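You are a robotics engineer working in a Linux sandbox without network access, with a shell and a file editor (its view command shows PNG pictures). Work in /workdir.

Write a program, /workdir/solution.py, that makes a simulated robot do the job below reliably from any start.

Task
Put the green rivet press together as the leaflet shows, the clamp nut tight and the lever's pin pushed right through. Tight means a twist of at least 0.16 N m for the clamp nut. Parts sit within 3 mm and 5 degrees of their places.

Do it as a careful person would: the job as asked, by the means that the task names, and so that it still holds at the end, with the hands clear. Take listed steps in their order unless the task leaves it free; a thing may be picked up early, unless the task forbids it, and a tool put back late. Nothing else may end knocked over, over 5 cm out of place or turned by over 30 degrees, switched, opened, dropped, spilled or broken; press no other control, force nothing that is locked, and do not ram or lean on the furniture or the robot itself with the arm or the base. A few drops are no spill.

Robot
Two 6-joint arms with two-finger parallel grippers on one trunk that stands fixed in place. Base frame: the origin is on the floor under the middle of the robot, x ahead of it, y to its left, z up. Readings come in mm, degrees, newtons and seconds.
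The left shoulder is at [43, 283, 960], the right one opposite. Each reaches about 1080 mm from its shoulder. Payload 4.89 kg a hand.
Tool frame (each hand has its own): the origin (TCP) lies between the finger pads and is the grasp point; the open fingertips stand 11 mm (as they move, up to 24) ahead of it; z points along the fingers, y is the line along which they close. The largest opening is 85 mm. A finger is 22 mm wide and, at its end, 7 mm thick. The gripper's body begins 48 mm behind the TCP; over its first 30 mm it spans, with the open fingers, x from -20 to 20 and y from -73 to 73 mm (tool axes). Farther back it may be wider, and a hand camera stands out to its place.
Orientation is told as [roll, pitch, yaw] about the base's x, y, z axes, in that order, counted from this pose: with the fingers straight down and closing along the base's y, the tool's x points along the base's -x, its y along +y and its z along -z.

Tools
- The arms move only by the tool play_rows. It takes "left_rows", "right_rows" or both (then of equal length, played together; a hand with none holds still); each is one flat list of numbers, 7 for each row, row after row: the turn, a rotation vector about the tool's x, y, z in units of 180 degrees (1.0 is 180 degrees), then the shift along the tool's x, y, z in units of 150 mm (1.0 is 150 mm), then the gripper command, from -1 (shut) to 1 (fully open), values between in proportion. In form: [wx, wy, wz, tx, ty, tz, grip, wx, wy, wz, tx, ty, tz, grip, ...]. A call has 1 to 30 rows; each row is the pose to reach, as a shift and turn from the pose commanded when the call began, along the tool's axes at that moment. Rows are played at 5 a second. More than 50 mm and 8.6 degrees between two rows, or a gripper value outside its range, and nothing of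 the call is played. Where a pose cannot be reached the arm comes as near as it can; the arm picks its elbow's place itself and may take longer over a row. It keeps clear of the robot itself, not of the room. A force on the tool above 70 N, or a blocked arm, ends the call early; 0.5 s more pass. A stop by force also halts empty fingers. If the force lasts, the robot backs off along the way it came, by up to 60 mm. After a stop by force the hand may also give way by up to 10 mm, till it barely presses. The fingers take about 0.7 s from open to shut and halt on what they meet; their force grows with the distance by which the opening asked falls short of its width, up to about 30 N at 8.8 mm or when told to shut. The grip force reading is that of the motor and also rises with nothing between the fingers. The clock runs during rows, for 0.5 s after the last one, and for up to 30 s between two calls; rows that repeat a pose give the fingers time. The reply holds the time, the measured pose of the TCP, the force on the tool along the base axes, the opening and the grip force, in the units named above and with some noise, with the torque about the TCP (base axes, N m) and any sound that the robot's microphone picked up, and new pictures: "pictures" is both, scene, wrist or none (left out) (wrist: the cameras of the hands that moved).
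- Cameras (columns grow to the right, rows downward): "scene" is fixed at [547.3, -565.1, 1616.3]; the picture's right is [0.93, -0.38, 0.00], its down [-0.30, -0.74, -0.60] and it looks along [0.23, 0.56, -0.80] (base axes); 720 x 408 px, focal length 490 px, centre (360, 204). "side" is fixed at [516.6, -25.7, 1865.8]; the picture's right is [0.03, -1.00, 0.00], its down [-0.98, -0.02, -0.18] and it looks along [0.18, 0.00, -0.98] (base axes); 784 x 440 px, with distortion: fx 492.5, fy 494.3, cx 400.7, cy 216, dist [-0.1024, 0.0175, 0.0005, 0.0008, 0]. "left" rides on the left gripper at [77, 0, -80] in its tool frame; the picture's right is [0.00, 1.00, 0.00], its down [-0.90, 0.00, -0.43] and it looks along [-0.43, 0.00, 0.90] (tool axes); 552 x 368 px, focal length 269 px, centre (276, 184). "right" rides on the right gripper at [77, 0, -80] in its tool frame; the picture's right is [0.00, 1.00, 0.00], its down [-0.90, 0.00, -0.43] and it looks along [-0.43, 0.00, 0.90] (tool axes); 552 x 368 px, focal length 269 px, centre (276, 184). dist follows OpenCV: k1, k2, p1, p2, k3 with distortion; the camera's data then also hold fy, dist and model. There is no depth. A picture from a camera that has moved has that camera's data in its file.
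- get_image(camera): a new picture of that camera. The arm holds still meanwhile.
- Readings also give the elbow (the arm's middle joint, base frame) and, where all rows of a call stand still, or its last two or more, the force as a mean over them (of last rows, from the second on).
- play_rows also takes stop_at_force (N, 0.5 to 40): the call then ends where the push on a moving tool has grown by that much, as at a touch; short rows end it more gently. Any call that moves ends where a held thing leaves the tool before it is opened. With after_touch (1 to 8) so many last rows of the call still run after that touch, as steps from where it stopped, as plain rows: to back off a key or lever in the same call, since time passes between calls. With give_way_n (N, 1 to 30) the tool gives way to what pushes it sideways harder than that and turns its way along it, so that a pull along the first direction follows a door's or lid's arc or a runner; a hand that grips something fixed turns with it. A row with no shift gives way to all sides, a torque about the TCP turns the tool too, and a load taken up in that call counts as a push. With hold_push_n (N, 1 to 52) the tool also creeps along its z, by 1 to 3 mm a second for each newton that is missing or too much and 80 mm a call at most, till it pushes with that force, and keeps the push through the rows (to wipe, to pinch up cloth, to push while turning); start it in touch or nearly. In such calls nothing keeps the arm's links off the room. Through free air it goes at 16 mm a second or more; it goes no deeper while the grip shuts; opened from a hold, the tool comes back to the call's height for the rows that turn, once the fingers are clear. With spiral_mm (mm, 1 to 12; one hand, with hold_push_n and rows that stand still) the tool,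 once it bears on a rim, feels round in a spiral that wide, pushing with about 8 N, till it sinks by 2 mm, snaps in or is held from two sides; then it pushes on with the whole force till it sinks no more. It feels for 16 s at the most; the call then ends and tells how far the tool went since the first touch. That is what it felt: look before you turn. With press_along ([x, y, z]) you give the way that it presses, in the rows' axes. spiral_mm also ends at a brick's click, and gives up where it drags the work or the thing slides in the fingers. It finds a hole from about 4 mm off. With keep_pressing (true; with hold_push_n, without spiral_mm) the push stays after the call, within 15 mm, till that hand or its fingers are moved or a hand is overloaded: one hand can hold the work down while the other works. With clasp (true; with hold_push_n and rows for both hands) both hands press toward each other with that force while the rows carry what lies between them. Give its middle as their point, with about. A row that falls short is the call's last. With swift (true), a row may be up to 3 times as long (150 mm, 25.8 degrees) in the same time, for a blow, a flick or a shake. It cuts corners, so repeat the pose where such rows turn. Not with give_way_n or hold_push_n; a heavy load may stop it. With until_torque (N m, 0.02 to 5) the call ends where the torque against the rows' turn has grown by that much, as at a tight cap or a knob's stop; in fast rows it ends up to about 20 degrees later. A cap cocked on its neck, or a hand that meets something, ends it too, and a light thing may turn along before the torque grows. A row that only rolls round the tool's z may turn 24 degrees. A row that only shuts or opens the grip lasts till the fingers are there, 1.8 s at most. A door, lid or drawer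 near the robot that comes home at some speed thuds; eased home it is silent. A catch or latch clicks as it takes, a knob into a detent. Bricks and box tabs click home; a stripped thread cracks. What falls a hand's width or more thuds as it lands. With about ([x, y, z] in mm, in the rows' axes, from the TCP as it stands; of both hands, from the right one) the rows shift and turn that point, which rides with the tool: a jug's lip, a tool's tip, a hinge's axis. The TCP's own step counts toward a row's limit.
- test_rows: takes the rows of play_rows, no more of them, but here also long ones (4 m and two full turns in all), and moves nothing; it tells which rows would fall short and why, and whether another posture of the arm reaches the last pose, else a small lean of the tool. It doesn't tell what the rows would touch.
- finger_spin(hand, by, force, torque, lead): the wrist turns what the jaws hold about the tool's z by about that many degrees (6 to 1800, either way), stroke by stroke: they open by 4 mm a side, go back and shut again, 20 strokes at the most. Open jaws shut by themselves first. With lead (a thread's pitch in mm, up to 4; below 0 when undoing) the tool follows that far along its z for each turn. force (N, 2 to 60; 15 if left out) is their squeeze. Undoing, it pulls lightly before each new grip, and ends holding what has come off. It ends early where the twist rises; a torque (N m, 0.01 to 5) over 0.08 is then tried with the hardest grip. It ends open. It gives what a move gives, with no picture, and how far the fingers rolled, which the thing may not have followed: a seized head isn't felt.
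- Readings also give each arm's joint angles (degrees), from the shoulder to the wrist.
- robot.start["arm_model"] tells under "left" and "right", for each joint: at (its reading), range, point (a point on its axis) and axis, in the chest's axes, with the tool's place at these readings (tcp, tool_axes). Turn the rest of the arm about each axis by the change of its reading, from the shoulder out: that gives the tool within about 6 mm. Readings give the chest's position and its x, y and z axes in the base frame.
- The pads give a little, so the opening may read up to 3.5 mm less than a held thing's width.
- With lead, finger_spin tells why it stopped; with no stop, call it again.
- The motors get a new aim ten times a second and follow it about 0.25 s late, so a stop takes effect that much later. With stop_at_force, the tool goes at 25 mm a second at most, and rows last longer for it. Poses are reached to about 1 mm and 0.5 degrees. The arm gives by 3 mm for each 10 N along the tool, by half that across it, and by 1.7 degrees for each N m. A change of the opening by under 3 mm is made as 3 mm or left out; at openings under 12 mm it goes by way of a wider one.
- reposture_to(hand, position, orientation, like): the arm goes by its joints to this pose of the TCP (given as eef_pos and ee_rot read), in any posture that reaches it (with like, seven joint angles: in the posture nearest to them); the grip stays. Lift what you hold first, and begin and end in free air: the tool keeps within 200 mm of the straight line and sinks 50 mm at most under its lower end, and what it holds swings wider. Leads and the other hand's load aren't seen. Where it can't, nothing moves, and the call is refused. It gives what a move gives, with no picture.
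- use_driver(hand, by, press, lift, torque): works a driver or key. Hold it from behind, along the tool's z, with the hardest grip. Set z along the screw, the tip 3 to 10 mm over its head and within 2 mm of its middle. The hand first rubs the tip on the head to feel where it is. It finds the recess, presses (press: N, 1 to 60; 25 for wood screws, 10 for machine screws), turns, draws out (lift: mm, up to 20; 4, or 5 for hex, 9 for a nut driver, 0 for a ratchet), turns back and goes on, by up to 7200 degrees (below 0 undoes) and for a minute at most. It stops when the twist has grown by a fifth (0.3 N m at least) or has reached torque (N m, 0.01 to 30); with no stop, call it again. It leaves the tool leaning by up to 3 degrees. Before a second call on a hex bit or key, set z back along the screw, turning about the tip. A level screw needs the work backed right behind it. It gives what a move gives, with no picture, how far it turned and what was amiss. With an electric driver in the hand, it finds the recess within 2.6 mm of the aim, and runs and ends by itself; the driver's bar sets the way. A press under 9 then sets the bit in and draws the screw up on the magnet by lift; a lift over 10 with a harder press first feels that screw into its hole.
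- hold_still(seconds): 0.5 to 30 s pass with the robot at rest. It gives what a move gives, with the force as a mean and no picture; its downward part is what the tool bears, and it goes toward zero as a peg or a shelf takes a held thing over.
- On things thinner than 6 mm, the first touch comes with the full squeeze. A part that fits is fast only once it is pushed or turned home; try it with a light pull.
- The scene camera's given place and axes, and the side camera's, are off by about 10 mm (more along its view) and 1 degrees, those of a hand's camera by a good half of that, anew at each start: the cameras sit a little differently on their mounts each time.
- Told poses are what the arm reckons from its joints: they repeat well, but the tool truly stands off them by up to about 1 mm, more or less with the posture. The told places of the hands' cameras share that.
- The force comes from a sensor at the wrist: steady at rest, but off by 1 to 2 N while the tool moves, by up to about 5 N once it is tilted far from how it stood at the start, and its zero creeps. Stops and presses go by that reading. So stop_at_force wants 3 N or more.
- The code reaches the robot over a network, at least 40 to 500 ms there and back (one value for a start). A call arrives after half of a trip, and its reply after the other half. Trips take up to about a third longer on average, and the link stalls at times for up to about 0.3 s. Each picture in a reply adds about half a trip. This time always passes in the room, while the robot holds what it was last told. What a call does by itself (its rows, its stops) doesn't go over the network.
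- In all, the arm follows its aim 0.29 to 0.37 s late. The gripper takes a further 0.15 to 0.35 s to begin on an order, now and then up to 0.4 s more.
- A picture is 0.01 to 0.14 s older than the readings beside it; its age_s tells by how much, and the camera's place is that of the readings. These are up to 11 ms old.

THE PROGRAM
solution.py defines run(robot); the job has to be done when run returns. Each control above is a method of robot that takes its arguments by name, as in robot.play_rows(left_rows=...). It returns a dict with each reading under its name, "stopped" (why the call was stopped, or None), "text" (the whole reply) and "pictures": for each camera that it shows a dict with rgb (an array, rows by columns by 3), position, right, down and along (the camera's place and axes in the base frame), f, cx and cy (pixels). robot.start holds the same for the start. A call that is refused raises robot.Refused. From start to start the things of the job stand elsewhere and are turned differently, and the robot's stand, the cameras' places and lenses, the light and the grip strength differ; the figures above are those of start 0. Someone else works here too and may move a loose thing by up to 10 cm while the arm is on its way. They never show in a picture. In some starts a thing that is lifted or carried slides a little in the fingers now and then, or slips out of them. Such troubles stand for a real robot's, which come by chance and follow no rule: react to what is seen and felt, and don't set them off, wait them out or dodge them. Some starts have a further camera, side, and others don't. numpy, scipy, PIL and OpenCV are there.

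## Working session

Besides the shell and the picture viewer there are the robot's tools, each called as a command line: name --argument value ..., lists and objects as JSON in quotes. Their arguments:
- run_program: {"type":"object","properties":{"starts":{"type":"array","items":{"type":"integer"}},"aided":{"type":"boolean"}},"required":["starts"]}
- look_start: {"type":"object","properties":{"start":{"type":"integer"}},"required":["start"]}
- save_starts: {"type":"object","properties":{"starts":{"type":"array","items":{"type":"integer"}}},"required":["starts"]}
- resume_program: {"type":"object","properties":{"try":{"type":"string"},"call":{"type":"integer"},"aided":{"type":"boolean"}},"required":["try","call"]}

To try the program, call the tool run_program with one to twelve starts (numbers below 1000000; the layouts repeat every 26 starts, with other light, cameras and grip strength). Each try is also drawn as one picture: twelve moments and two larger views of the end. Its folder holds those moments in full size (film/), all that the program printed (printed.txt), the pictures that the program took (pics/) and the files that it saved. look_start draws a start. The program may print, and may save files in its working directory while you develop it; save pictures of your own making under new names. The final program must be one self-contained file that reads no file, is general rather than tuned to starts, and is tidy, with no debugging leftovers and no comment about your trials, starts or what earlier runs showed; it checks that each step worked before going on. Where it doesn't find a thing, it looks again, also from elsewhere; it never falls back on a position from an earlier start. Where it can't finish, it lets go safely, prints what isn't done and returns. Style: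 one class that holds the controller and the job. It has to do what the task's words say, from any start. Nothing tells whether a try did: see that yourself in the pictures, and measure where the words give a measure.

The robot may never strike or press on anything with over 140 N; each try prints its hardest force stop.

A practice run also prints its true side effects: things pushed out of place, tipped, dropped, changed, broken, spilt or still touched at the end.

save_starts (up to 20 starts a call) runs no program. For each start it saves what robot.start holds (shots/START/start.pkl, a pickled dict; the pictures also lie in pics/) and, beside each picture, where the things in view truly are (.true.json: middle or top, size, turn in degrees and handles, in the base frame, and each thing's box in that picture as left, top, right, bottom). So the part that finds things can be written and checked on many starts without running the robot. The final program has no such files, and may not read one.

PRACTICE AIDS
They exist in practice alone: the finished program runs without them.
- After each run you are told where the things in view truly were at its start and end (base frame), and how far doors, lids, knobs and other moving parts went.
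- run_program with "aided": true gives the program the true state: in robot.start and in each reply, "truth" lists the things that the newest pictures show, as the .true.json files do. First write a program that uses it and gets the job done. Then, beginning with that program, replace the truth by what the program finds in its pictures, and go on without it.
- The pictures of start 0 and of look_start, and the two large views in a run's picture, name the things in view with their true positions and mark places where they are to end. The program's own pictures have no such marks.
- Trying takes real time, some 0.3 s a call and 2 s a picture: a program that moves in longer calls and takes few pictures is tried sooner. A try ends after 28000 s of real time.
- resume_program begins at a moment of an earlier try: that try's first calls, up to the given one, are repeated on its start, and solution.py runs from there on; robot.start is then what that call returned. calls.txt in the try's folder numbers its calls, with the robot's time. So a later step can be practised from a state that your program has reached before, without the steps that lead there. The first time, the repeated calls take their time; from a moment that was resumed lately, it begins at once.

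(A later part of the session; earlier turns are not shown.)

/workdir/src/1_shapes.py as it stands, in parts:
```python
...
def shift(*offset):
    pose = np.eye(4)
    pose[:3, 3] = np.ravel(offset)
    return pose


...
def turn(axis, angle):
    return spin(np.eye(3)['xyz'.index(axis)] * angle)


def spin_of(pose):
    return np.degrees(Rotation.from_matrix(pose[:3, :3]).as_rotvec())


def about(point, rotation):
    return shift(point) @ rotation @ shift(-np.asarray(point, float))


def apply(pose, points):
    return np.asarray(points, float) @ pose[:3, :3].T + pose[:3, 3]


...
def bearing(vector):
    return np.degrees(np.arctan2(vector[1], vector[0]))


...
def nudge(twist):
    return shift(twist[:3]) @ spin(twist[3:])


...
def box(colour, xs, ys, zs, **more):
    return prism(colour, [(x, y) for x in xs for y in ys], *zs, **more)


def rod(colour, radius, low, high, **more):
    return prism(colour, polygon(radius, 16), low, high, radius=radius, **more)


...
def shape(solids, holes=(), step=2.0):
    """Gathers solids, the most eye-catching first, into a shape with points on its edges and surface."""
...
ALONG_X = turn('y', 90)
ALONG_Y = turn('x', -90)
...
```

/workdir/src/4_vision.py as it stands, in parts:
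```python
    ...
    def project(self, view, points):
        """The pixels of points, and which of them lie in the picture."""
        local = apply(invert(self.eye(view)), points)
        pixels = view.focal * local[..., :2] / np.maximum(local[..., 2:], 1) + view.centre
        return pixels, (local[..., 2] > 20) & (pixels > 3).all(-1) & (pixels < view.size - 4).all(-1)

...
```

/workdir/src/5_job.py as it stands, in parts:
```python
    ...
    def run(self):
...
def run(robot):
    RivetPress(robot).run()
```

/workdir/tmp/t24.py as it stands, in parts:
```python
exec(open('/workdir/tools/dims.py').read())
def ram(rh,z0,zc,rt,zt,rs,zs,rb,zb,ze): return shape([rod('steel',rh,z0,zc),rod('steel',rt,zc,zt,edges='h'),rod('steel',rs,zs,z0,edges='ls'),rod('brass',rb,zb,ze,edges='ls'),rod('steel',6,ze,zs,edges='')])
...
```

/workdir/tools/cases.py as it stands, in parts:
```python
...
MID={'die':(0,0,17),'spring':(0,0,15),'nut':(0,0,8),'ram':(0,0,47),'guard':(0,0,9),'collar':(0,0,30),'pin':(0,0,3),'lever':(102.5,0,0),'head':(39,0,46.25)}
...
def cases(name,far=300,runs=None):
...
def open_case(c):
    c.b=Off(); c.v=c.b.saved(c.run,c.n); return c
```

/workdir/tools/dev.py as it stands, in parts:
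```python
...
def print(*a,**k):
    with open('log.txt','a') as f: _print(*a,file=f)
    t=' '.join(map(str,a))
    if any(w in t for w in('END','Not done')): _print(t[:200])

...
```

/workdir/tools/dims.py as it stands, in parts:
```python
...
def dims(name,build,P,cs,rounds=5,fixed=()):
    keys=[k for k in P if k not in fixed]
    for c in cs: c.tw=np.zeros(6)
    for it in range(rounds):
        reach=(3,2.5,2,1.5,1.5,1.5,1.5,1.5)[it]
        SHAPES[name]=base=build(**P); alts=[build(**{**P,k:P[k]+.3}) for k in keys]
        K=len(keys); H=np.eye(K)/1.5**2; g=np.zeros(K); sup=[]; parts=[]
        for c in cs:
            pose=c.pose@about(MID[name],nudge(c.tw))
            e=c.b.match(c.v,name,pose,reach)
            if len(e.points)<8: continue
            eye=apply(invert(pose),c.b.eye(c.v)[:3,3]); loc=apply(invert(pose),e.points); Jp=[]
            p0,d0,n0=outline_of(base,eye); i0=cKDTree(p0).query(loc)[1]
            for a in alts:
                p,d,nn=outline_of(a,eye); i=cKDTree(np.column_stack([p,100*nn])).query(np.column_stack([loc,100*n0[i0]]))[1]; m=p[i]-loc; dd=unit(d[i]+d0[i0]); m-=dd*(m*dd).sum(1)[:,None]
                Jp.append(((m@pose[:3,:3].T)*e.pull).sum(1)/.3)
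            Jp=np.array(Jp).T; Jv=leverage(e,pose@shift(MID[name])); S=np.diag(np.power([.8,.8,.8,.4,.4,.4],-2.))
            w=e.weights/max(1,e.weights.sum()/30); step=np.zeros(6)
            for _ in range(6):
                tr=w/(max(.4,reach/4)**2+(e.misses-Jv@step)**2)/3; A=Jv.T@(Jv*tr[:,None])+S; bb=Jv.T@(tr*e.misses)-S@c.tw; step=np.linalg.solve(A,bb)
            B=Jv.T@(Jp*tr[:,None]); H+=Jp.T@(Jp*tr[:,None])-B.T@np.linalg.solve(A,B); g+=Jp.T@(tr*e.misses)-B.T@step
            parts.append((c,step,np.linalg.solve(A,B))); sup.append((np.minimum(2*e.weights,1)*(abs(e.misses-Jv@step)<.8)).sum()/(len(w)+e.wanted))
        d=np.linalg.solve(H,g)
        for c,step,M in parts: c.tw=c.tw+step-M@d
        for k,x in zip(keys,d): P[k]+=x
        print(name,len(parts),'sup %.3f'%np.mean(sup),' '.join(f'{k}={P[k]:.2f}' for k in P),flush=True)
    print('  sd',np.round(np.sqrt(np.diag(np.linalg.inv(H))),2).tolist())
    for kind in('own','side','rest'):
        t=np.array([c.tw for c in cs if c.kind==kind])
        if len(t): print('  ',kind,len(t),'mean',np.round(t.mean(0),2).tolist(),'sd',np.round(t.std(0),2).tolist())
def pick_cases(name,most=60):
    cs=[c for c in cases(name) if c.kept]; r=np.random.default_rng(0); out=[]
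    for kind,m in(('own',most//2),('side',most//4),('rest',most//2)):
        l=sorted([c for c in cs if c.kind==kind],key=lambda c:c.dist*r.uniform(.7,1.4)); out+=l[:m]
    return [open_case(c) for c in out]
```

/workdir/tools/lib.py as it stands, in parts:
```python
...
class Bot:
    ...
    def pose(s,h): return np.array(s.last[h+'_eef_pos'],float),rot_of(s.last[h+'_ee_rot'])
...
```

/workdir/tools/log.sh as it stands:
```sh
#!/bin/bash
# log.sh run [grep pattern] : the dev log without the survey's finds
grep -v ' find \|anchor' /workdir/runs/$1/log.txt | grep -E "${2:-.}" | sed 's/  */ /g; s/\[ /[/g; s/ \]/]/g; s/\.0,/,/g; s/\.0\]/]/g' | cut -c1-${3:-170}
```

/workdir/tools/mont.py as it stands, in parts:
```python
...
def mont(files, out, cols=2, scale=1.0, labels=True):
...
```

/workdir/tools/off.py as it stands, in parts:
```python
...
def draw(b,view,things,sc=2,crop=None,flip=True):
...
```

View /workdir/tmp/m.png

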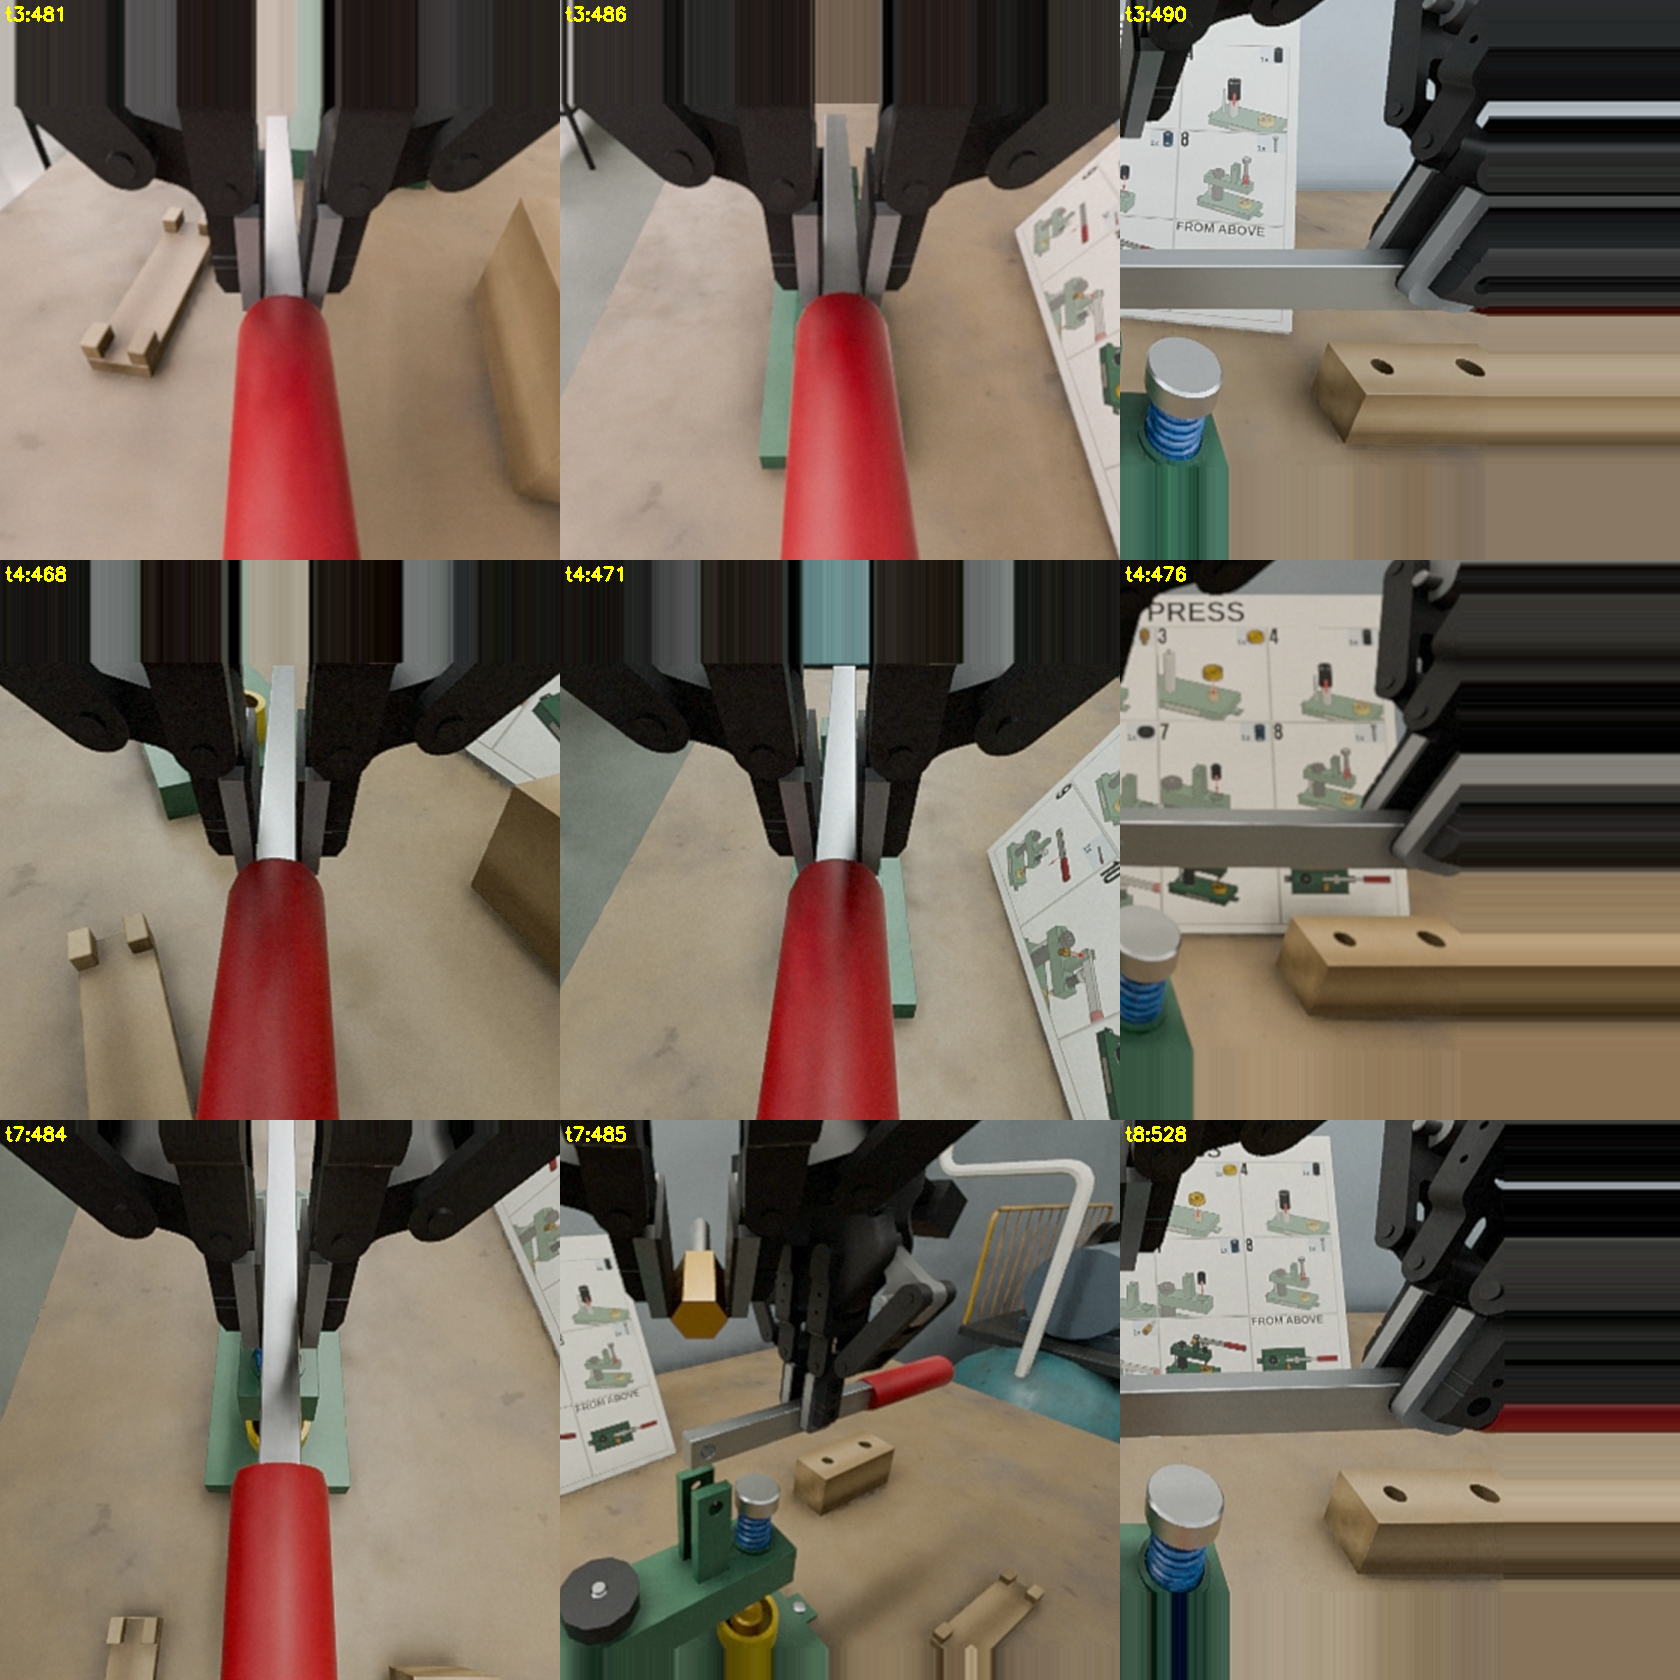

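```bash
cd /workdir; tools/log.sh 025_start4 . 200 | sed -n '/STEP hang_lever/,$p' | grep -v 'plan .* none' | cut -c1-190
```

```text
[411 990s] STEP hang_lever cpu 149
[411 990s] plan lever right cost 1.9 open 28 w 10 pick [812.4 -210.7 771.2] yaw 68 lean 15 -> [839.5 -125.6 925.3] yaw 90 lean 13 0s
[411 990s] plan pin right cost 3.0 open 36 w 18 pick [767.7 -391.2 769.7] yaw 30 lean 15 -> [677.1 0. 769.8] yaw 0 lean 15 0s
[411 990s] plan pin left cost 4.3 open 36 w 18 pick [677.1 0. 769.8] yaw 0 lean 15 -> [807.4 -13. 923.7] yaw -0 lean 15 2s
[416 1001s] polish pin col 0.44 sup 0.80 err [1. 0.7 -0.5] true [789, -380, 748] yaw -63 tilt 90
[419 1005s] polish pin col 0.43 sup 0.79 err [1.1 0.8 -0.5] true [789, -380, 748] yaw -63 tilt 90
[425 1014s] hold pin gap 18.0 shift [-0.5 0. -0.] turn [0. 0.1 0.1] sup 0.71 err [1.5 1.1 0.1] true [789, -380, 793] yaw -64 tilt 90
[429 1022s] hold pin gap 18.0 shift [-0.5 -0. -0.] turn [0. 0. 0.1] sup 0.73 err [1.8 0.4 0.2] true [698, -1, 802] yaw -90 tilt 90
[434 1033s] plan pin left cost 4.2 open 36 w 18 pick [677.2 -0.7 769.9] yaw -0 lean 15 -> [807.4 -13. 923.7] yaw -0 lean 15 2s
[442 1054s] polish pin col 0.40 sup 0.70 err [0. 0.2 -0.3] true [698, -1, 748] yaw -90 tilt 90
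[445 1058s] polish pin col 0.35 sup 0.80 err [0.4 -0. -0.4] true [698, -1, 748] yaw -90 tilt 90
[451 1067s] hold pin gap 18.0 shift [-0.7 0.2 -0.1] turn [-0. 0.1 -0.1] sup 0.62 err [0.7 -0.2 -0.1] true [698, -1, 793] yaw -90 tilt 90
[451 1067s] plan lever right cost 1.9 open 28 w 10 pick [812.4 -210.7 771.2] yaw 68 lean 15 -> [839.5 -125.6 925.3] yaw 90 lean 13 0s
[459 1085s] polish lever col 0.43 sup 0.72 err [1.2 3.6 -1.7] true [816, -200, 753] yaw -112 tilt 0
[462 1089s] polish lever col 0.42 sup 0.78 err [1.1 3.9 -0.9] true [816, -200, 753] yaw -112 tilt 0
[468 1098s] hold lever gap 10.0 shift [-15.4 0.1 3.8] turn [0.1 1.8 0.3] sup 0.70 DOUBT err [6.9 18.9 -0.6] true [816, -200, 797] yaw -112 tilt 1
[474 1112s] ACROSS lever [835.3, -13.1, 1000.2] [0.3, -39.9, 0] 10s
[476 1112s] head [-0.8 -0.1 60.3] [-0. 0.6 0.7] sup 0.56 err [0.3 0.2 -0.1] true [840, 11, 866] yaw -90 tilt 1
[476 1112s] hold lever gap 10.0 shift [-0.1 -0.2 0.2] turn [0. 0.1 0.1] sup 0.45 err [-0.8 19.6 -0.3] true [840, -136, 931] yaw -90 tilt 1
[477 1115s] correct lever 3.35 [2.1 0.3 -0.4] [0.5 -0.1 0.6]
[479 1115s] head [-0.8 0.4 60.3] [-0.1 0.6 0.1] sup 0.56 err [0.4 0.1 -0.1] true [840, 11, 866] yaw -90 tilt 1
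[479 1115s] hold lever gap 10.0 shift [-1. -0.3 -1.8] turn [0.1 -1.7 0.2] sup 0.57 err [-0.5 20.3 1.2] true [842, -135, 931] yaw -90 tilt 1
[480 1118s] correct lever 5.95 [-1.7 -0.8 -1.] [-1.9 0.2 -0.3]
[482 1118s] head [-0.9 -0.1 60.3] [0. 0.6 0.8] sup 0.55 err [0.3 0.2 -0.1] true [840, 11, 866] yaw -90 tilt 1
[482 1118s] hold lever gap 10.0 shift [0.1 -0.1 0.1] turn [0. 0.1 0.] sup 0.58 err [0.2 20.4 0.2] true [840, -137, 930] yaw -90 tilt 1
[483 1122s] correct lever 2.52 [1.6 0.6 0.1] [0.2 0.1 0.6]
[485 1122s] head [-0.8 0. 60.2] [-0. 0.6 0.7] sup 0.55 err [0.4 0.2 -0.2] true [840, 11, 866] yaw -90 tilt 1
[485 1122s] hold lever gap 10.0 shift [0.1 0. 0.1] turn [0. 0. 0.] sup 0.60 err [-0.2 20.1 0.4] true [841, -136, 930] yaw -89 tilt 1
[486 1125s] correct lever 0.78 [0.1 -0.1 -0.2] [0.3 -0.3 -0.1]
[487 1129s] push lever left -0.0 calls 1 [1, -0.8, -2.7]
[489 1129s] head [-0.8 0.5 60.2] [-0.1 0.7 0.2] sup 0.58 err [0.6 0.1 -0.2] true [840, 11, 866] yaw -90 tilt 1
[489 1129s] hold lever gap 10.0 shift [-0.4 0.2 0.] turn [-0. -0. -0.1] sup 0.61 err [-0.2 20.9 0.6] true [841, -136, 903] yaw -89 tilt 1
[490 1132s] correct lever 2.13 [-0.8 -0.7 0.] [0.1 0.2 -0.7]
[493 1136s] head [-0.3 0.8 60.4] [0.1 0.7 0.2] sup 0.67 err [0.8 -0.4 0.] true [840, 11, 866] yaw -90 tilt 1
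[493 1136s] hold pin gap 18.0 shift [-0.6 0.2 -0.4] turn [-0. -0. -0.] sup 0.74 err [1. -0.4 0.7] true [790, -13, 901] yaw -90 tilt 90
[494 1138s] correct pin 1.03 [0.9 -0.4 -0.3] [0. 0. 0.1]
[495 1144s] push pin left -3.0 calls 1 [-2.5, -1.6, 0.1]
[498 1147s] head [-0.1 0.5 60.5] [0. 0.5 1.6] sup 0.63 err [-0.6 -0.4 0.2] true [842, 11, 866] yaw -88 tilt 1
[498 1147s] standoff 0.3 err [-1.1 0. 0.7] true [833, -14, 901] yaw -89 tilt 90
[500 1150s] head [-0.2 0.7 60.3] [0. 0.6 1.6] sup 0.73 err [0.6 -0.4 -0.1] true [841, 11, 866] yaw -88 tilt 1
[502 1152s] head [-0.1 0.7 60.1] [0.1 0.6 0.6] sup 0.74 err [1. -0.5 -0.3] true [840, 11, 866] yaw -90 tilt 1
[504 1154s] head [-0. 0.7 60.1] [0. 0.5 0.] sup 0.71 err [0.5 -0.6 -0.2] true [840, 11, 866] yaw -90 tilt 1
The press is put together.
[512 1176s] END cpu 172
```

```bash
cd /workdir; export OMP_NUM_THREADS=1 OPENBLAS_NUM_THREADS=1; cat > tmp/t25.py <<'E'
exec(open('/workdir/tools/dims.py').read())
cs=cases('lever',400); print([(k,sum(c.kind==k and c.kept for c in cs)) for k in('own','side','rest')])
ims=[]
def cr(c,x,sc,size=400):
    open_case(c); p=(c.b.project(c.v,apply(c.pose,[(x,0,0)]))[0][0]+.5)*sc; out=[]
    for th in({},{'lever':c.pose}):
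        im=cv2.getRectSubPix(draw(c.b,c.v,th,sc,flip=False),(size,size),tuple(map(float,p)))[::-1,::-1].copy(); cv2.putText(im,f'{c.run[-2:]}:{c.n}',(5,20),0,.6,(0,255,255),2); out.append(im)
    return out
g=lambda r,n:[c for c in cs if c.run.endswith(r) and c.n==n][0]
L=[cr(g('t3',490),0,4),cr(g('t8',528),0,4),cr(g('t7',485),125,8),cr(g('t7',485),212,10)]
mont([a for a,b in L]+[b for a,b in L],'/workdir/tmp/m.png',4)
E
python tmp/t25.py
```

```text
[('own', np.int64(64)), ('side', np.int64(59)), ('rest', 274)]
```

View /workdir/tmp/m.png

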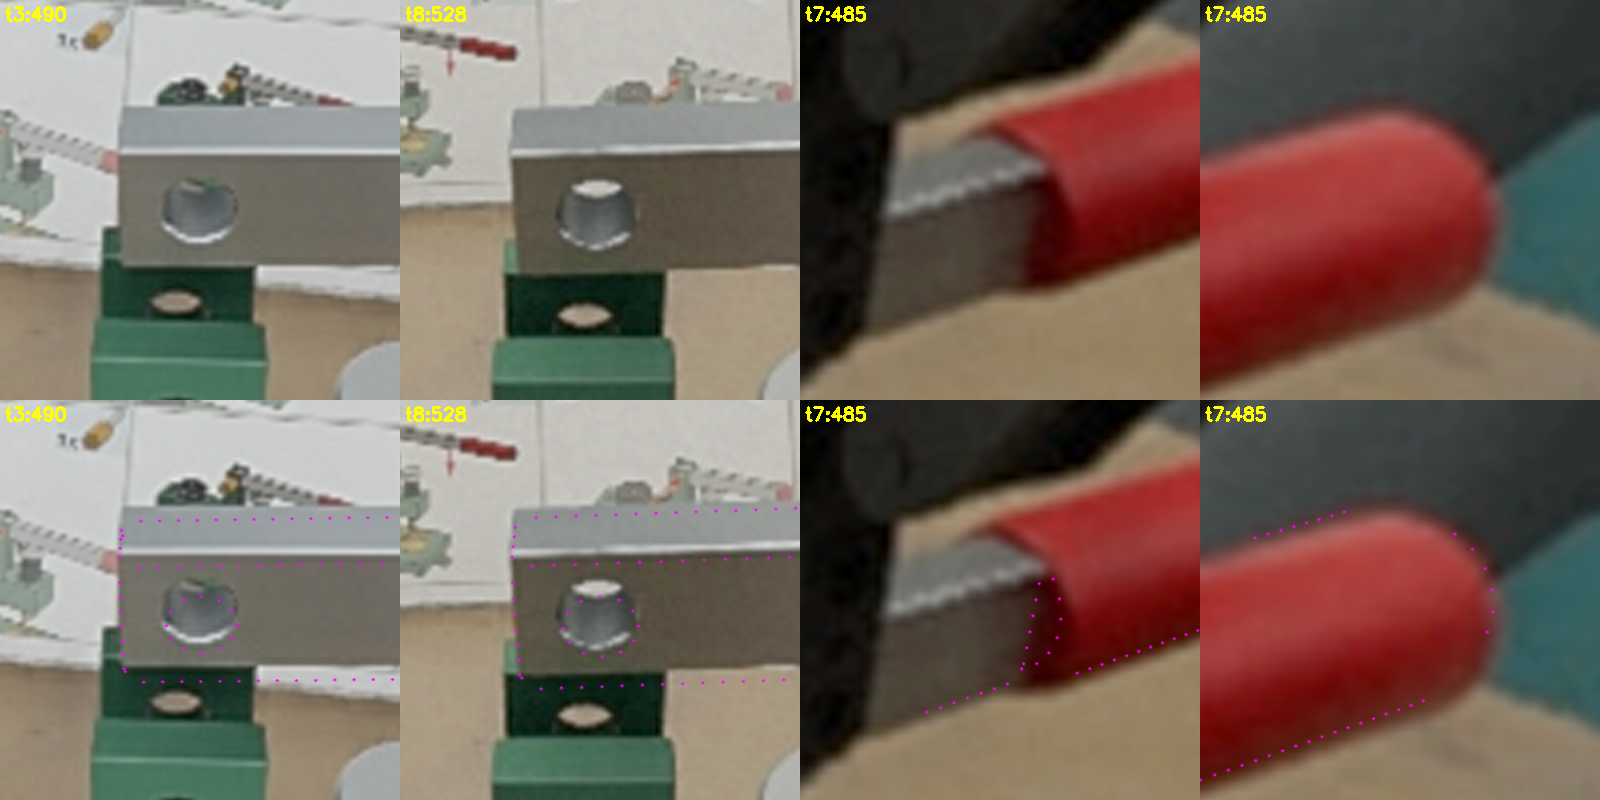

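```bash
cd /workdir; export OMP_NUM_THREADS=1 OPENBLAS_NUM_THREADS=1; sed -i 's/S=np.diag(np.power(\[.8,.8,.8,.4,.4,.4\],-2.))/S=np.diag(np.power([.8,.8,.8,.4,.4+.6*(name=="lever"),.4],-2.))/' tools/dims.py; cat > tmp/t26.py <<'E'
exec(open('/workdir/tools/dims.py').read())
def lever(r,x1,x2,re,x3,x0,w,h,hr,hx,r1): return shape(
        [rod('red', r1, x1, 150, edges='ls', at=ALONG_X),rod('red', r, 150, x2, edges='s', at=ALONG_X), rod('red', re, x2, x3, edges='h', at=ALONG_X),
         box('steel', (x0, x1+3), (-w, w), (-h, h),edges='lhs')],
        [(shift(hx, y, 0) @ ALONG_Y, hr) for y in (-w, w)], step=2.5)
cs=pick_cases('lever',100)
dims('lever',lever,dict(r=11.7,x1=125,x2=210,re=9,x3=215,x0=-10,w=5,h=9,hr=4.4,hx=0,r1=11.5),cs,8,fixed=('x2',))
for c in cs:
    if c.kind=='rest': p=c.pose@about(MID['lever'],nudge(c.tw)); print('%.0f:%.1f'%(apply(p,MID['lever'])[2],spin_of(turn('z',-bearing(p[:3,0]))@p)[1]),end=' ')
E
time python tmp/t26.py
```

```text
lever 110 sup 0.520 r=11.80 x1=125.26 x2=210.00 re=8.91 x3=214.88 x0=-10.49 w=4.92 h=8.86 hr=4.45 hx=-0.38 r1=11.75
lever 110 sup 0.609 r=11.83 x1=125.38 x2=210.00 re=9.04 x3=214.88 x0=-10.60 w=4.90 h=8.76 hr=4.51 hx=-0.49 r1=11.82
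lever 110 sup 0.623 r=11.85 x1=125.44 x2=210.00 re=9.08 x3=214.94 x0=-10.65 w=4.89 h=8.71 hr=4.54 hx=-0.54 r1=11.85
lever 110 sup 0.633 r=11.85 x1=125.47 x2=210.00 re=9.08 x3=214.98 x0=-10.67 w=4.89 h=8.69 hr=4.56 hx=-0.56 r1=11.86
lever 110 sup 0.635 r=11.86 x1=125.49 x2=210.00 re=9.09 x3=214.97 x0=-10.68 w=4.89 h=8.67 hr=4.58 hx=-0.57 r1=11.87
lever 110 sup 0.634 r=11.86 x1=125.51 x2=210.00 re=9.08 x3=214.96 x0=-10.68 w=4.88 h=8.66 hr=4.60 hx=-0.58 r1=11.87
lever 110 sup 0.634 r=11.86 x1=125.51 x2=210.00 re=9.08 x3=215.04 x0=-10.68 w=4.88 h=8.65 hr=4.61 hx=-0.58 r1=11.87
lever 110 sup 0.634 r=11.86 x1=125.52 x2=210.00 re=9.08 x3=215.06 x0=-10.68 w=4.88 h=8.65 hr=4.63 hx=-0.58 r1=11.87
  sd [0.02, 0.12, 0.1, 0.23, 0.18, 0.01, 0.03, 0.08, 0.19, 0.02]
   own 50 mean [0.09, -0.03, -0.23, -0.02, 0.15, -0.07] sd [0.38, 0.36, 0.38, 0.04, 0.68, 0.17]
   side 25 mean [0.03, -0.02, 0.1, 0.11, 0.55, -0.04] sd [0.26, 0.3, 0.38, 0.06, 0.5, 0.06]
   rest 50 mean [-0.11, -0.17, 0.08, 0.01, 0.13, 0.0] sd [0.39, 0.32, 0.35, 0.08, 0.4, 0.17]
753:-1.2 751:-1.5 751:-0.9 752:-1.0 751:-2.3 751:-1.8 751:-1.3 751:-1.0 751:-2.4 751:-0.6 758:3.1 751:-0.6 751:-1.3 751:-1.0 758:0.7 752:-1.2 753:-0.0 751:-1.8 751:-1.0 751:-0.9 751:-1.2 751:-1.2 751:-1.2 753:0.1 751:-1.5 753:-0.0 751:-1.0 751:-1.2 752:-1.3 751:-1.0 751:-1.1 751:-1.3 751:-1.2 751:-1.7 753:0.3 751:-0.6 751:-1.7 753:0.4 751:-1.2 751:-1.5 751:-1.7 751:-1.2 751:-1.2 753:0.2 751:-1.0 751:-1.2 751:-0.7 751:-1.3 758:3.1 751:-1.8 
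real	0m14.677s
user	0m12.873s
sys	0m1.598s
```

```bash
cd /workdir; tools/log.sh 025_start7 . 200 | sed -n '/STEP hang_lever/,$p' | grep -v 'plan .* none' | grep -v 'polish pin\|hold pin' | head -42 | cut -c1-175; echo; tools/log.sh 025_start8 . 200 | sed -n '/STEP hang_lever/,$p' | grep -v 'plan .* none' | grep -v 'polish pin\|hold pin' | head -30 | cut -c1-175
```

```text
[415 973s] STEP hang_lever cpu 141
[415 973s] plan lever right cost 4.3 open 28 w 10 pick [700.3 -49. 768.8] yaw -211 lean 0 -> [789.8 -36.9 922.6] yaw 90 lean -1 2s
[415 973s] plan pin right cost 2.9 open 36 w 18 pick [935. -323. 769.5] yaw 4 lean 15 -> [617.1 90. 769.3] yaw 0 lean 15 1s
[415 973s] plan pin left cost 4.2 open 36 w 18 pick [617.1 90. 769.4] yaw 0 lean 15 -> [757.3 37.7 923.4] yaw -0 lean 15 5s
[440 1022s] plan pin left cost 4.2 open 36 w 18 pick [616.7 90.2 769.7] yaw -0 lean 15 -> [757.2 37.8 923.4] yaw -0 lean 15 2s
[458 1057s] plan lever right cost 4.3 open 28 w 10 pick [700.3 -49. 768.8] yaw -211 lean 0 -> [789.8 -36.9 922.6] yaw 90 lean -1 1s
[466 1075s] polish lever col 0.44 sup 0.79 err [-1.4 0.5 -0.4] true [725, -63, 751] yaw -31 tilt 1
[469 1080s] polish lever col 0.40 sup 0.76 err [-1.7 0.3 -0.2] true [725, -63, 751] yaw -31 tilt 1
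[475 1089s] hold lever gap 9.9 shift [1. -0.1 -0.1] turn [0. 2.9 0.1] sup 0.68 DOUBT err [-0.1 0.4 -0.] true [724, -63, 796] yaw -31 tilt 1
[483 1105s] ACROSS lever [736.3, 68.7, 1041] [-0.3, -40.1, -30] 10s
[485 1105s] head [-0.7 -0.7 60.2] [0.1 0.6 0.2] sup 0.67 err [-1. 0.6 -0.7] true [790, 61, 866] yaw -90 tilt 1
[485 1105s] hold lever gap 9.9 shift [1.3 -0.1 1.] turn [0. -2.8 -0.1] sup 0.66 err [-0.2 0.3 -0.9] true [790, -66, 931] yaw -90 tilt 1
[486 1108s] correct lever 4.99 [-0.7 0.9 -1.6] [-2.3 -0. 0.1]
[488 1108s] head [-0.6 -0.5 60.1] [-0. 0.6 0.] sup 0.68 err [-0.9 0.5 -0.8] true [790, 61, 866] yaw -90 tilt 1
[488 1108s] hold lever gap 9.9 shift [-0. -0.2 0.1] turn [0. -0.1 -0.2] sup 0.72 err [0. 0. -0.6] true [789, -66, 930] yaw -90 tilt 1
[489 1112s] correct lever 1.04 [0.2 0.4 0.2] [-0.3 0.2 -0.2]
[492 1118s] push lever left 1.5 calls 3 [0.5, -0.4, 0.8]
[494 1118s] head [-0.7 -0.9 60.3] [0. 0.6 0.4] sup 0.64 err [-1. 0.6 -0.6] true [790, 61, 866] yaw -90 tilt 1
[494 1118s] hold lever gap 9.9 shift [-1.1 0.1 6.8] turn [0. -15. -0.] sup 0.66 err [0.4 1.1 -1.2] true [789, -65, 899] yaw -90 tilt 14
[494 1118s] TROUBLE RuntimeError('the lever does not go into the fork') ['logged', 'hang_lever']
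lever: the lever does not go into the fork
[505 1140s] ACROSS lever [710, 357.1, 939] [-0.2, 0, 0] 5s
[507 1140s] head [-0.6 0.6 60.5] [-0. 0.5 0.2] sup 0.60 err [0.3 0.6 -0.3] true [790, 61, 866] yaw -90 tilt 1
[507 1140s] hold lever gap 9.9 shift [0.3 0.1 -0.1] turn [-0. 3.7 0.2] sup 0.71 err [0.3 0.2 -1.6] true [789, -65, 931] yaw -90 tilt 1
[508 1142s] correct lever 8.15 [1.3 -1.8 3.1] [3.5 0. 0.2]
[510 1142s] head [-0.5 0.3 60.5] [-0. 0.4 -0.2] sup 0.63 err [-0.1 0.6 -0.2] true [790, 61, 866] yaw -90 tilt 1
[510 1142s] hold lever gap 9.9 shift [0.1 0. 0.1] turn [-0. 0. 0.] sup 0.69 err [-0.4 0.4 -0.6] true [791, -66, 932] yaw -89 tilt 2
[511 1145s] correct lever 2.78 [-0.7 0.2 -0.7] [0.1 0.1 -0.7]
[513 1145s] head [-0.4 0.4 60.4] [-0. 0.5 -0.3] sup 0.60 err [-0.2 0.4 -0.4] true [790, 61, 866] yaw -90 tilt 1
[513 1145s] hold lever gap 9.9 shift [-0. -0. 0.1] turn [0. 0. 0.] sup 0.69 err [-0.6 0.8 -0.4] true [790, -66, 931] yaw -90 tilt 2
[514 1148s] correct lever 0.98 [-0. -0.5 -0.3] [-0. 0.1 -0.3]
[515 1151s] push lever left -0.1 calls 1 [1.1, -0.3, -3.3]
[517 1151s] head [0.2 0.9 60.1] [-0. 0.4 0.1] sup 0.64 err [0.6 -0.1 -0.7] true [790, 61, 866] yaw -90 tilt 1
[517 1151s] hold lever gap 9.9 shift [-0. -0. -0.1] turn [0. -0. -0.] sup 0.71 err [0.3 0.1 -0.8] true [789, -66, 904] yaw -90 tilt 2
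[518 1154s] correct lever 2.32 [1. 0.1 0.6] [0.1 -0.1 0.5]
[518 1154s] TROUBLE RuntimeError('there is no free way for the left hand') ['logged', 'hang_lever', 'present', 'travel']
lever: there is no free way for the left hand
[528 1173s] ACROSS lever [739.2, 125.6, 1071.8] [0, -40.2, -60.1] 9s
[530 1173s] head [-0.9 0. 60.1] [0. 0.3 0.] sup 0.69 err [-0.4 1. -0.6] true [790, 61, 866] yaw -90 tilt 1
[530 1173s] hold lever gap 9.9 shift [0.3 -0.1 -1.9] turn [-0. -2.4 0.] sup 0.71 err [-0.1 0.6 1.6] true [791, -66, 931] yaw -90 tilt 2
[531 1176s] correct lever 7.48 [-1.3 1.5 -3.6] [-2.7 0.2 0.]
[533 1176s] head [-0.9 0.2 60.1] [-0.1 0.5 -0.] sup 0.66 err [-0.2 0.9 -0.7] true [790, 61, 866] yaw -90 tilt 1

[488 1079s] STEP hang_lever cpu 135
[488 1079s] plan lever right cost 2.0 open 28 w 10 pick [654.9 32. 771.6] yaw -119 lean 15 -> [793.6 23.3 923.2] yaw -269 lean 15 1s
[488 1079s] plan pin left cost 4.9 open 36 w 18 pick [715.6 -245.9 767.5] yaw -4 lean 30 -> [752.4 135.6 921.3] yaw 1 lean 30 3s
[500 1100s] plan lever right cost 2.0 open 28 w 10 pick [654.9 32. 771.6] yaw -119 lean 15 -> [793.6 23.3 923.2] yaw -269 lean 15 0s
[508 1120s] polish lever col 0.44 sup 0.81 err [-1. -1.8 -0.] true [651, 22, 751] yaw 61 tilt 1
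[511 1124s] polish lever col 0.43 sup 0.81 err [-1.4 -2.8 -0.4] true [651, 22, 751] yaw 61 tilt 1
[519 1135s] hold lever gap 9.9 shift [-0.1 0.1 -0.2] turn [-0. 0.2 -0.1] sup 0.73 err [-1.6 -2.5 -0.3] true [651, 22, 796] yaw 61 tilt 1
[526 1154s] ACROSS lever [787.6, 136.1, 998.3] [0.2, -39.9, 0] 7s
[528 1154s] head [-0.2 1.8 60.8] [-0. 0.4 0.5] sup 0.57 err [1.5 -0.2 -1.1] true [791, 161, 866] yaw -89 tilt 1
[528 1154s] hold lever gap 9.9 shift [-0.7 -0. -1.1] turn [0. -0.5 -0.1] sup 0.60 err [0.4 1.8 0.8] true [794, 32, 930] yaw -89 tilt 1
[529 1157s] correct lever 2.06 [-0.9 0.4 -0.7] [-0.6 -0.2 -0.3]
[531 1157s] head [-0.2 1.2 60.3] [0. 0.4 -0.7] sup 0.32 err [-0. -0.1 -1.7] true [791, 161, 866] yaw -89 tilt 1
[531 1157s] hold lever gap 9.9 shift [0.7 0. -0.] turn [0. 0.1 -0.] sup 0.64 err [0.3 1.6 0.8] true [793, 32, 929] yaw -89 tilt 1
[532 1161s] correct lever 7.11 [-4.1 0.4 -0.6] [0.1 0.2 -1.6]
[534 1161s] head [-0.3 0.2 60.3] [0. 0.5 -1.7] sup 0.27 err [-1.7 -0.1 -1.7] true [791, 161, 866] yaw -89 tilt 1
[534 1161s] hold lever gap 9.9 shift [0.3 0. -0.1] turn [0. 0. -0.] sup 0.67 err [0.3 0.6 0.4] true [789, 33, 929] yaw -91 tilt 1
[535 1164s] correct lever 6.10 [-3.9 0.3 -0.5] [0.1 0.2 -1.1]
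[537 1164s] head [-0.2 -0.3 60.1] [-0. 0.5 -3.1] sup 0.29 err [-3. -0.1 -1.9] true [791, 161, 866] yaw -89 tilt 1
[537 1164s] hold lever gap 9.9 shift [0.4 -0.1 -0.2] turn [0. -0.1 0.] sup 0.65 err [0.4 0.6 0.6] true [785, 33, 928] yaw -92 tilt 1
[538 1168s] correct lever 6.32 [-4.3 0.6 0.2] [-0.3 -0.2 -1.1]
[539 1171s] push lever left 0.3 calls 1 [0.9, -0.6, -1.2]
[541 1171s] head [-0.4 -0.3 60.2] [0. 0.6 -2.9] sup 0.22 err [-3. -0.1 -1.9] true [791, 161, 866] yaw -89 tilt 1
[541 1171s] hold lever gap 9.9 shift [-0.2 0. -0.7] turn [0. -12.5 -0.] sup 0.67 err [-0.2 0.4 1.3] true [782, 34, 902] yaw -93 tilt 11
[541 1171s] TROUBLE RuntimeError('the lever does not go into the fork') ['logged', 'hang_lever']
lever: the lever does not go into the fork
[551 1193s] ACROSS lever [782.9, 139, 998.1] [0, -39.9, -45] 9s
[553 1193s] head [0.1 0.5 60.2] [0. 0.4 -4.6] sup 0.18 err [-3.3 -0.3 -1.8] true [791, 161, 866] yaw -89 tilt 1
[553 1193s] hold lever gap 9.9 shift [0.5 0.1 0.1] turn [0. -0.2 -0.] sup 0.70 err [0. 0.2 0.5] true [781, 33, 928] yaw -93 tilt 1
[554 1196s] correct lever 6.95 [-3.7 1.1 0.7] [-0.3 -0.1 -1.6]
[556 1196s] head [-0.2 0.3 60.1] [-0. 0.4 -4.9] sup 0.18 err [-3.7 -0.1 -1.9] true [791, 161, 866] yaw -89 tilt 1
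```

```bash
cd /workdir; for s in 2 3 4 5 6 7 8; do echo == $s; tools/log.sh 025_start$s . 200 | sed -n '/STEP fit nut/,/STEP tighten/p' | grep -E 'hold|push|SPIRAL|sits' | tail -n +2 | cut -c1-150; done; for s in 1 2 3 4 5 7; do echo == $s; tools/log.sh 025_start$s . 200 | sed -n '/STEP fit die/,/STEP fit guard/p' | grep -E 'push|SPIRAL|sits|TROU' | head -5| cut -c1-150; done
```

```text
== 2
[213 460s] hold nut gap 40.8 shift [-0.4 -0.1 0.] turn [0. -0. -0.] sup 0.67 err [1.4 -0.5 -0.4] true [789, 101, 884] yaw -93 tilt 0
[215 465s] push nut left -0.3 calls 1 [1.2, -0.1, 1.1]
[218 469s] sits nut True [0.6 0.2 -0.1] sup 0.77 col 0.70 err [0.8 -0.1 0.2] true [790, 100, 866] yaw -92 tilt 0
== 3
[222 525s] hold nut gap 41.6 shift [-0.2 -0.1 0.2] turn [-0. -0. 0.] sup 0.53 err [0.7 -0.5 0.1] true [790, 201, 885] yaw -113 tilt 0
[225 533s] SPIRAL from [787.3 202.7 896.8] moved [0.8 -0.7 -10.2]
[226 534s] push nut left 0.2 calls 3 [-2, -0.4, 6.1]
[229 538s] sits nut True [0.6 -0.1 -0.5] sup 0.69 col 0.67 err [0.4 0.1 0.6] true [790, 200, 866] yaw -114 tilt 0
== 4
[213 519s] hold nut gap 40.8 shift [-0.5 0.1 0.3] turn [0. 0. -0.] sup 0.57 err [1.6 -1.7 0.3] true [838, 51, 883] yaw -59 tilt 0
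[216 526s] SPIRAL from [835.9 54.7 896.] moved [0.7 -1. -10.7]
[217 528s] push nut left -0.9 calls 3 [0.3, -0.2, 5.6]
[220 532s] sits nut True [0.2 -0.4 -0.1] sup 0.62 col 0.61 err [0.3 -0.6 0.1] true [840, 50, 866] yaw -59 tilt 0
== 5
[275 674s] hold nut gap 41.1 shift [-0.2 0.1 0.2] turn [0. -0.1 -0.] sup 0.56 err [0.3 -0.5 -0.6] true [789, 1, 884] yaw 100 tilt 0
[277 680s] push nut left 0.2 calls 1 [0.1, -3.9, 2.4]
[280 684s] sits nut True [-0.1 0.2 0.1] sup 0.61 col 0.70 err [-0.1 0.9 0.3] true [790, 0, 866] yaw 102 tilt 0
== 6
[351 850s] hold nut gap 41.4 shift [-0.1 0.4 0.5] turn [0. 0.1 -0.] sup 0.65 err [0.4 -0.3 1.2] true [789, 50, 882] yaw 66 tilt 1
[353 855s] push nut left 0.2 calls 1 [-1.1, -0.7, 1.5]
[356 859s] sits nut True [0.1 -0.4 0.3] sup 0.78 col 0.56 err [0.4 -0.5 0.5] true [790, 50, 866] yaw 66 tilt 0
== 7
[203 480s] hold nut gap 41.3 shift [0.1 -0. -0.1] turn [-0. 0. 0.] sup 0.64 DOUBT err [1.7 -0.9 -2.4] true [789, 101, 886] yaw 40 tilt 0
[210 490s] hold nut gap 41.3 shift [1. 0.1 -1.1] turn [0. 0.1 -0.] sup 0.54 err [0.8 -0.7 -0.7] true [788, 102, 885] yaw 40 tilt 1
[213 492s] hold nut gap 41.3 shift [0.9 0.1 -1.] turn [-0. 0.2 0.] sup 0.61 err [-0.1 0.5 0.1] true [789, 101, 884] yaw 40 tilt 0
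[216 495s] hold nut gap 41.3 shift [0.3 0. -0.3] turn [0. 0.2 -0.] sup 0.58 err [0.2 0.3 -0.1] true [789, 100, 883] yaw 40 tilt 0
[220 508s] push nut left -0.3 calls 1 [0.2, 0.8, 0.9]
[223 511s] sits nut True [0.4 -0.3 -0.4] sup 0.70 col 0.65 err [0. 0.1 -0.6] true [790, 100, 866] yaw 41 tilt 0
== 8
[246 568s] hold nut gap 40.7 shift [-0.4 0.1 -0.2] turn [0. -0.2 -0.] sup 0.64 err [0.2 1.2 -1.7] true [789, 198, 884] yaw 76 tilt 0
[248 570s] hold nut gap 40.7 shift [-0.5 0.1 -0.2] turn [0. -0.2 -0.] sup 0.67 err [0.4 1.2 -1.8] true [790, 199, 884] yaw 76 tilt 0
[250 575s] push nut left 0.0 calls 1 [0.7, 0.4, 0.4]
[253 578s] sits nut True [-0. 0.8 -0.1] sup 0.73 col 0.68 err [0.3 0.8 -1.5] true [790, 200, 866] yaw 76 tilt 0
== 1
[113 403s] SPIRAL from [837.2 -50.7 807.2] moved [0. 1. -3.8]
[115 422s] SPIRAL from [838.2 -49. 801.8] moved [-0.7 -1.5 -2.1]
[116 424s] push die left 1.4 calls 5 [4.6, 1.1, 15.6]
[119 430s] sits die False [1.1 -0.2 5.9] sup 0.17 col 0.03 err [-21.5 6.9 -1.7] true [862, -57, 771] yaw -89 tilt 90
[119 430s] TROUBLE RuntimeError('the die does not sit in its place') ['logged', 'fit']
== 2
[112 274s] push die left -0.3 calls 1 [0.1, 0.3, 0.4]
[115 278s] sits die True [0. 0.3 -1.] sup 0.74 col 0.39 err [-0.2 0.1 -1.4] true [790, 0, 763] yaw -46 tilt 0
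== 3
[107 307s] SPIRAL from [786.1 98.4 807.] moved [1.7 0.8 -13.7]
[108 308s] push die left -1.7 calls 3 [-0.9, 1.3, 2.6]
[111 312s] sits die True [0.5 0.3 -0.6] sup 0.62 col 0.39 err [0. 0.5 -0.1] true [790, 100, 763] yaw -105 tilt 0
== 4
[115 327s] SPIRAL from [838.3 -50.8 806.8] moved [1.2 0.6 -13.7]
[116 329s] push die left -0.3 calls 3 [-1, -1.6, 6]
[119 333s] sits die True [0.5 0.6 -0.9] sup 0.75 col 0.43 err [0. 0.4 -1.4] true [840, -50, 763] yaw -45 tilt 0
== 5
[116 335s] SPIRAL from [786.8 -99. 806.6] moved [-2. -1.1 -0.5]
[118 353s] SPIRAL from [783.5 -99.4 806.4] moved [-1.7 -0.8 -0.3]
[120 357s] push die left 20.9 calls 6 [0.8, 0.7, -1]
[120 357s] TROUBLE RuntimeError('the die does not go in') ['logged', 'fit', 'insert', 'insert']
[138 386s] SPIRAL from [785.7 -104.3 805.3] moved [1.1 1.7 -13.6]
== 7
[107 291s] SPIRAL from [787.3 0.4 806.5] moved [0.9 -0.5 -13.7]
[108 292s] push die left -0.6 calls 3 [-0.3, -1.1, 4.2]
[111 296s] sits die True [0.5 0.2 -0.5] sup 0.73 col 0.42 err [0.1 0.6 -1.4] true [790, 0, 763] yaw -61 tilt 0
```

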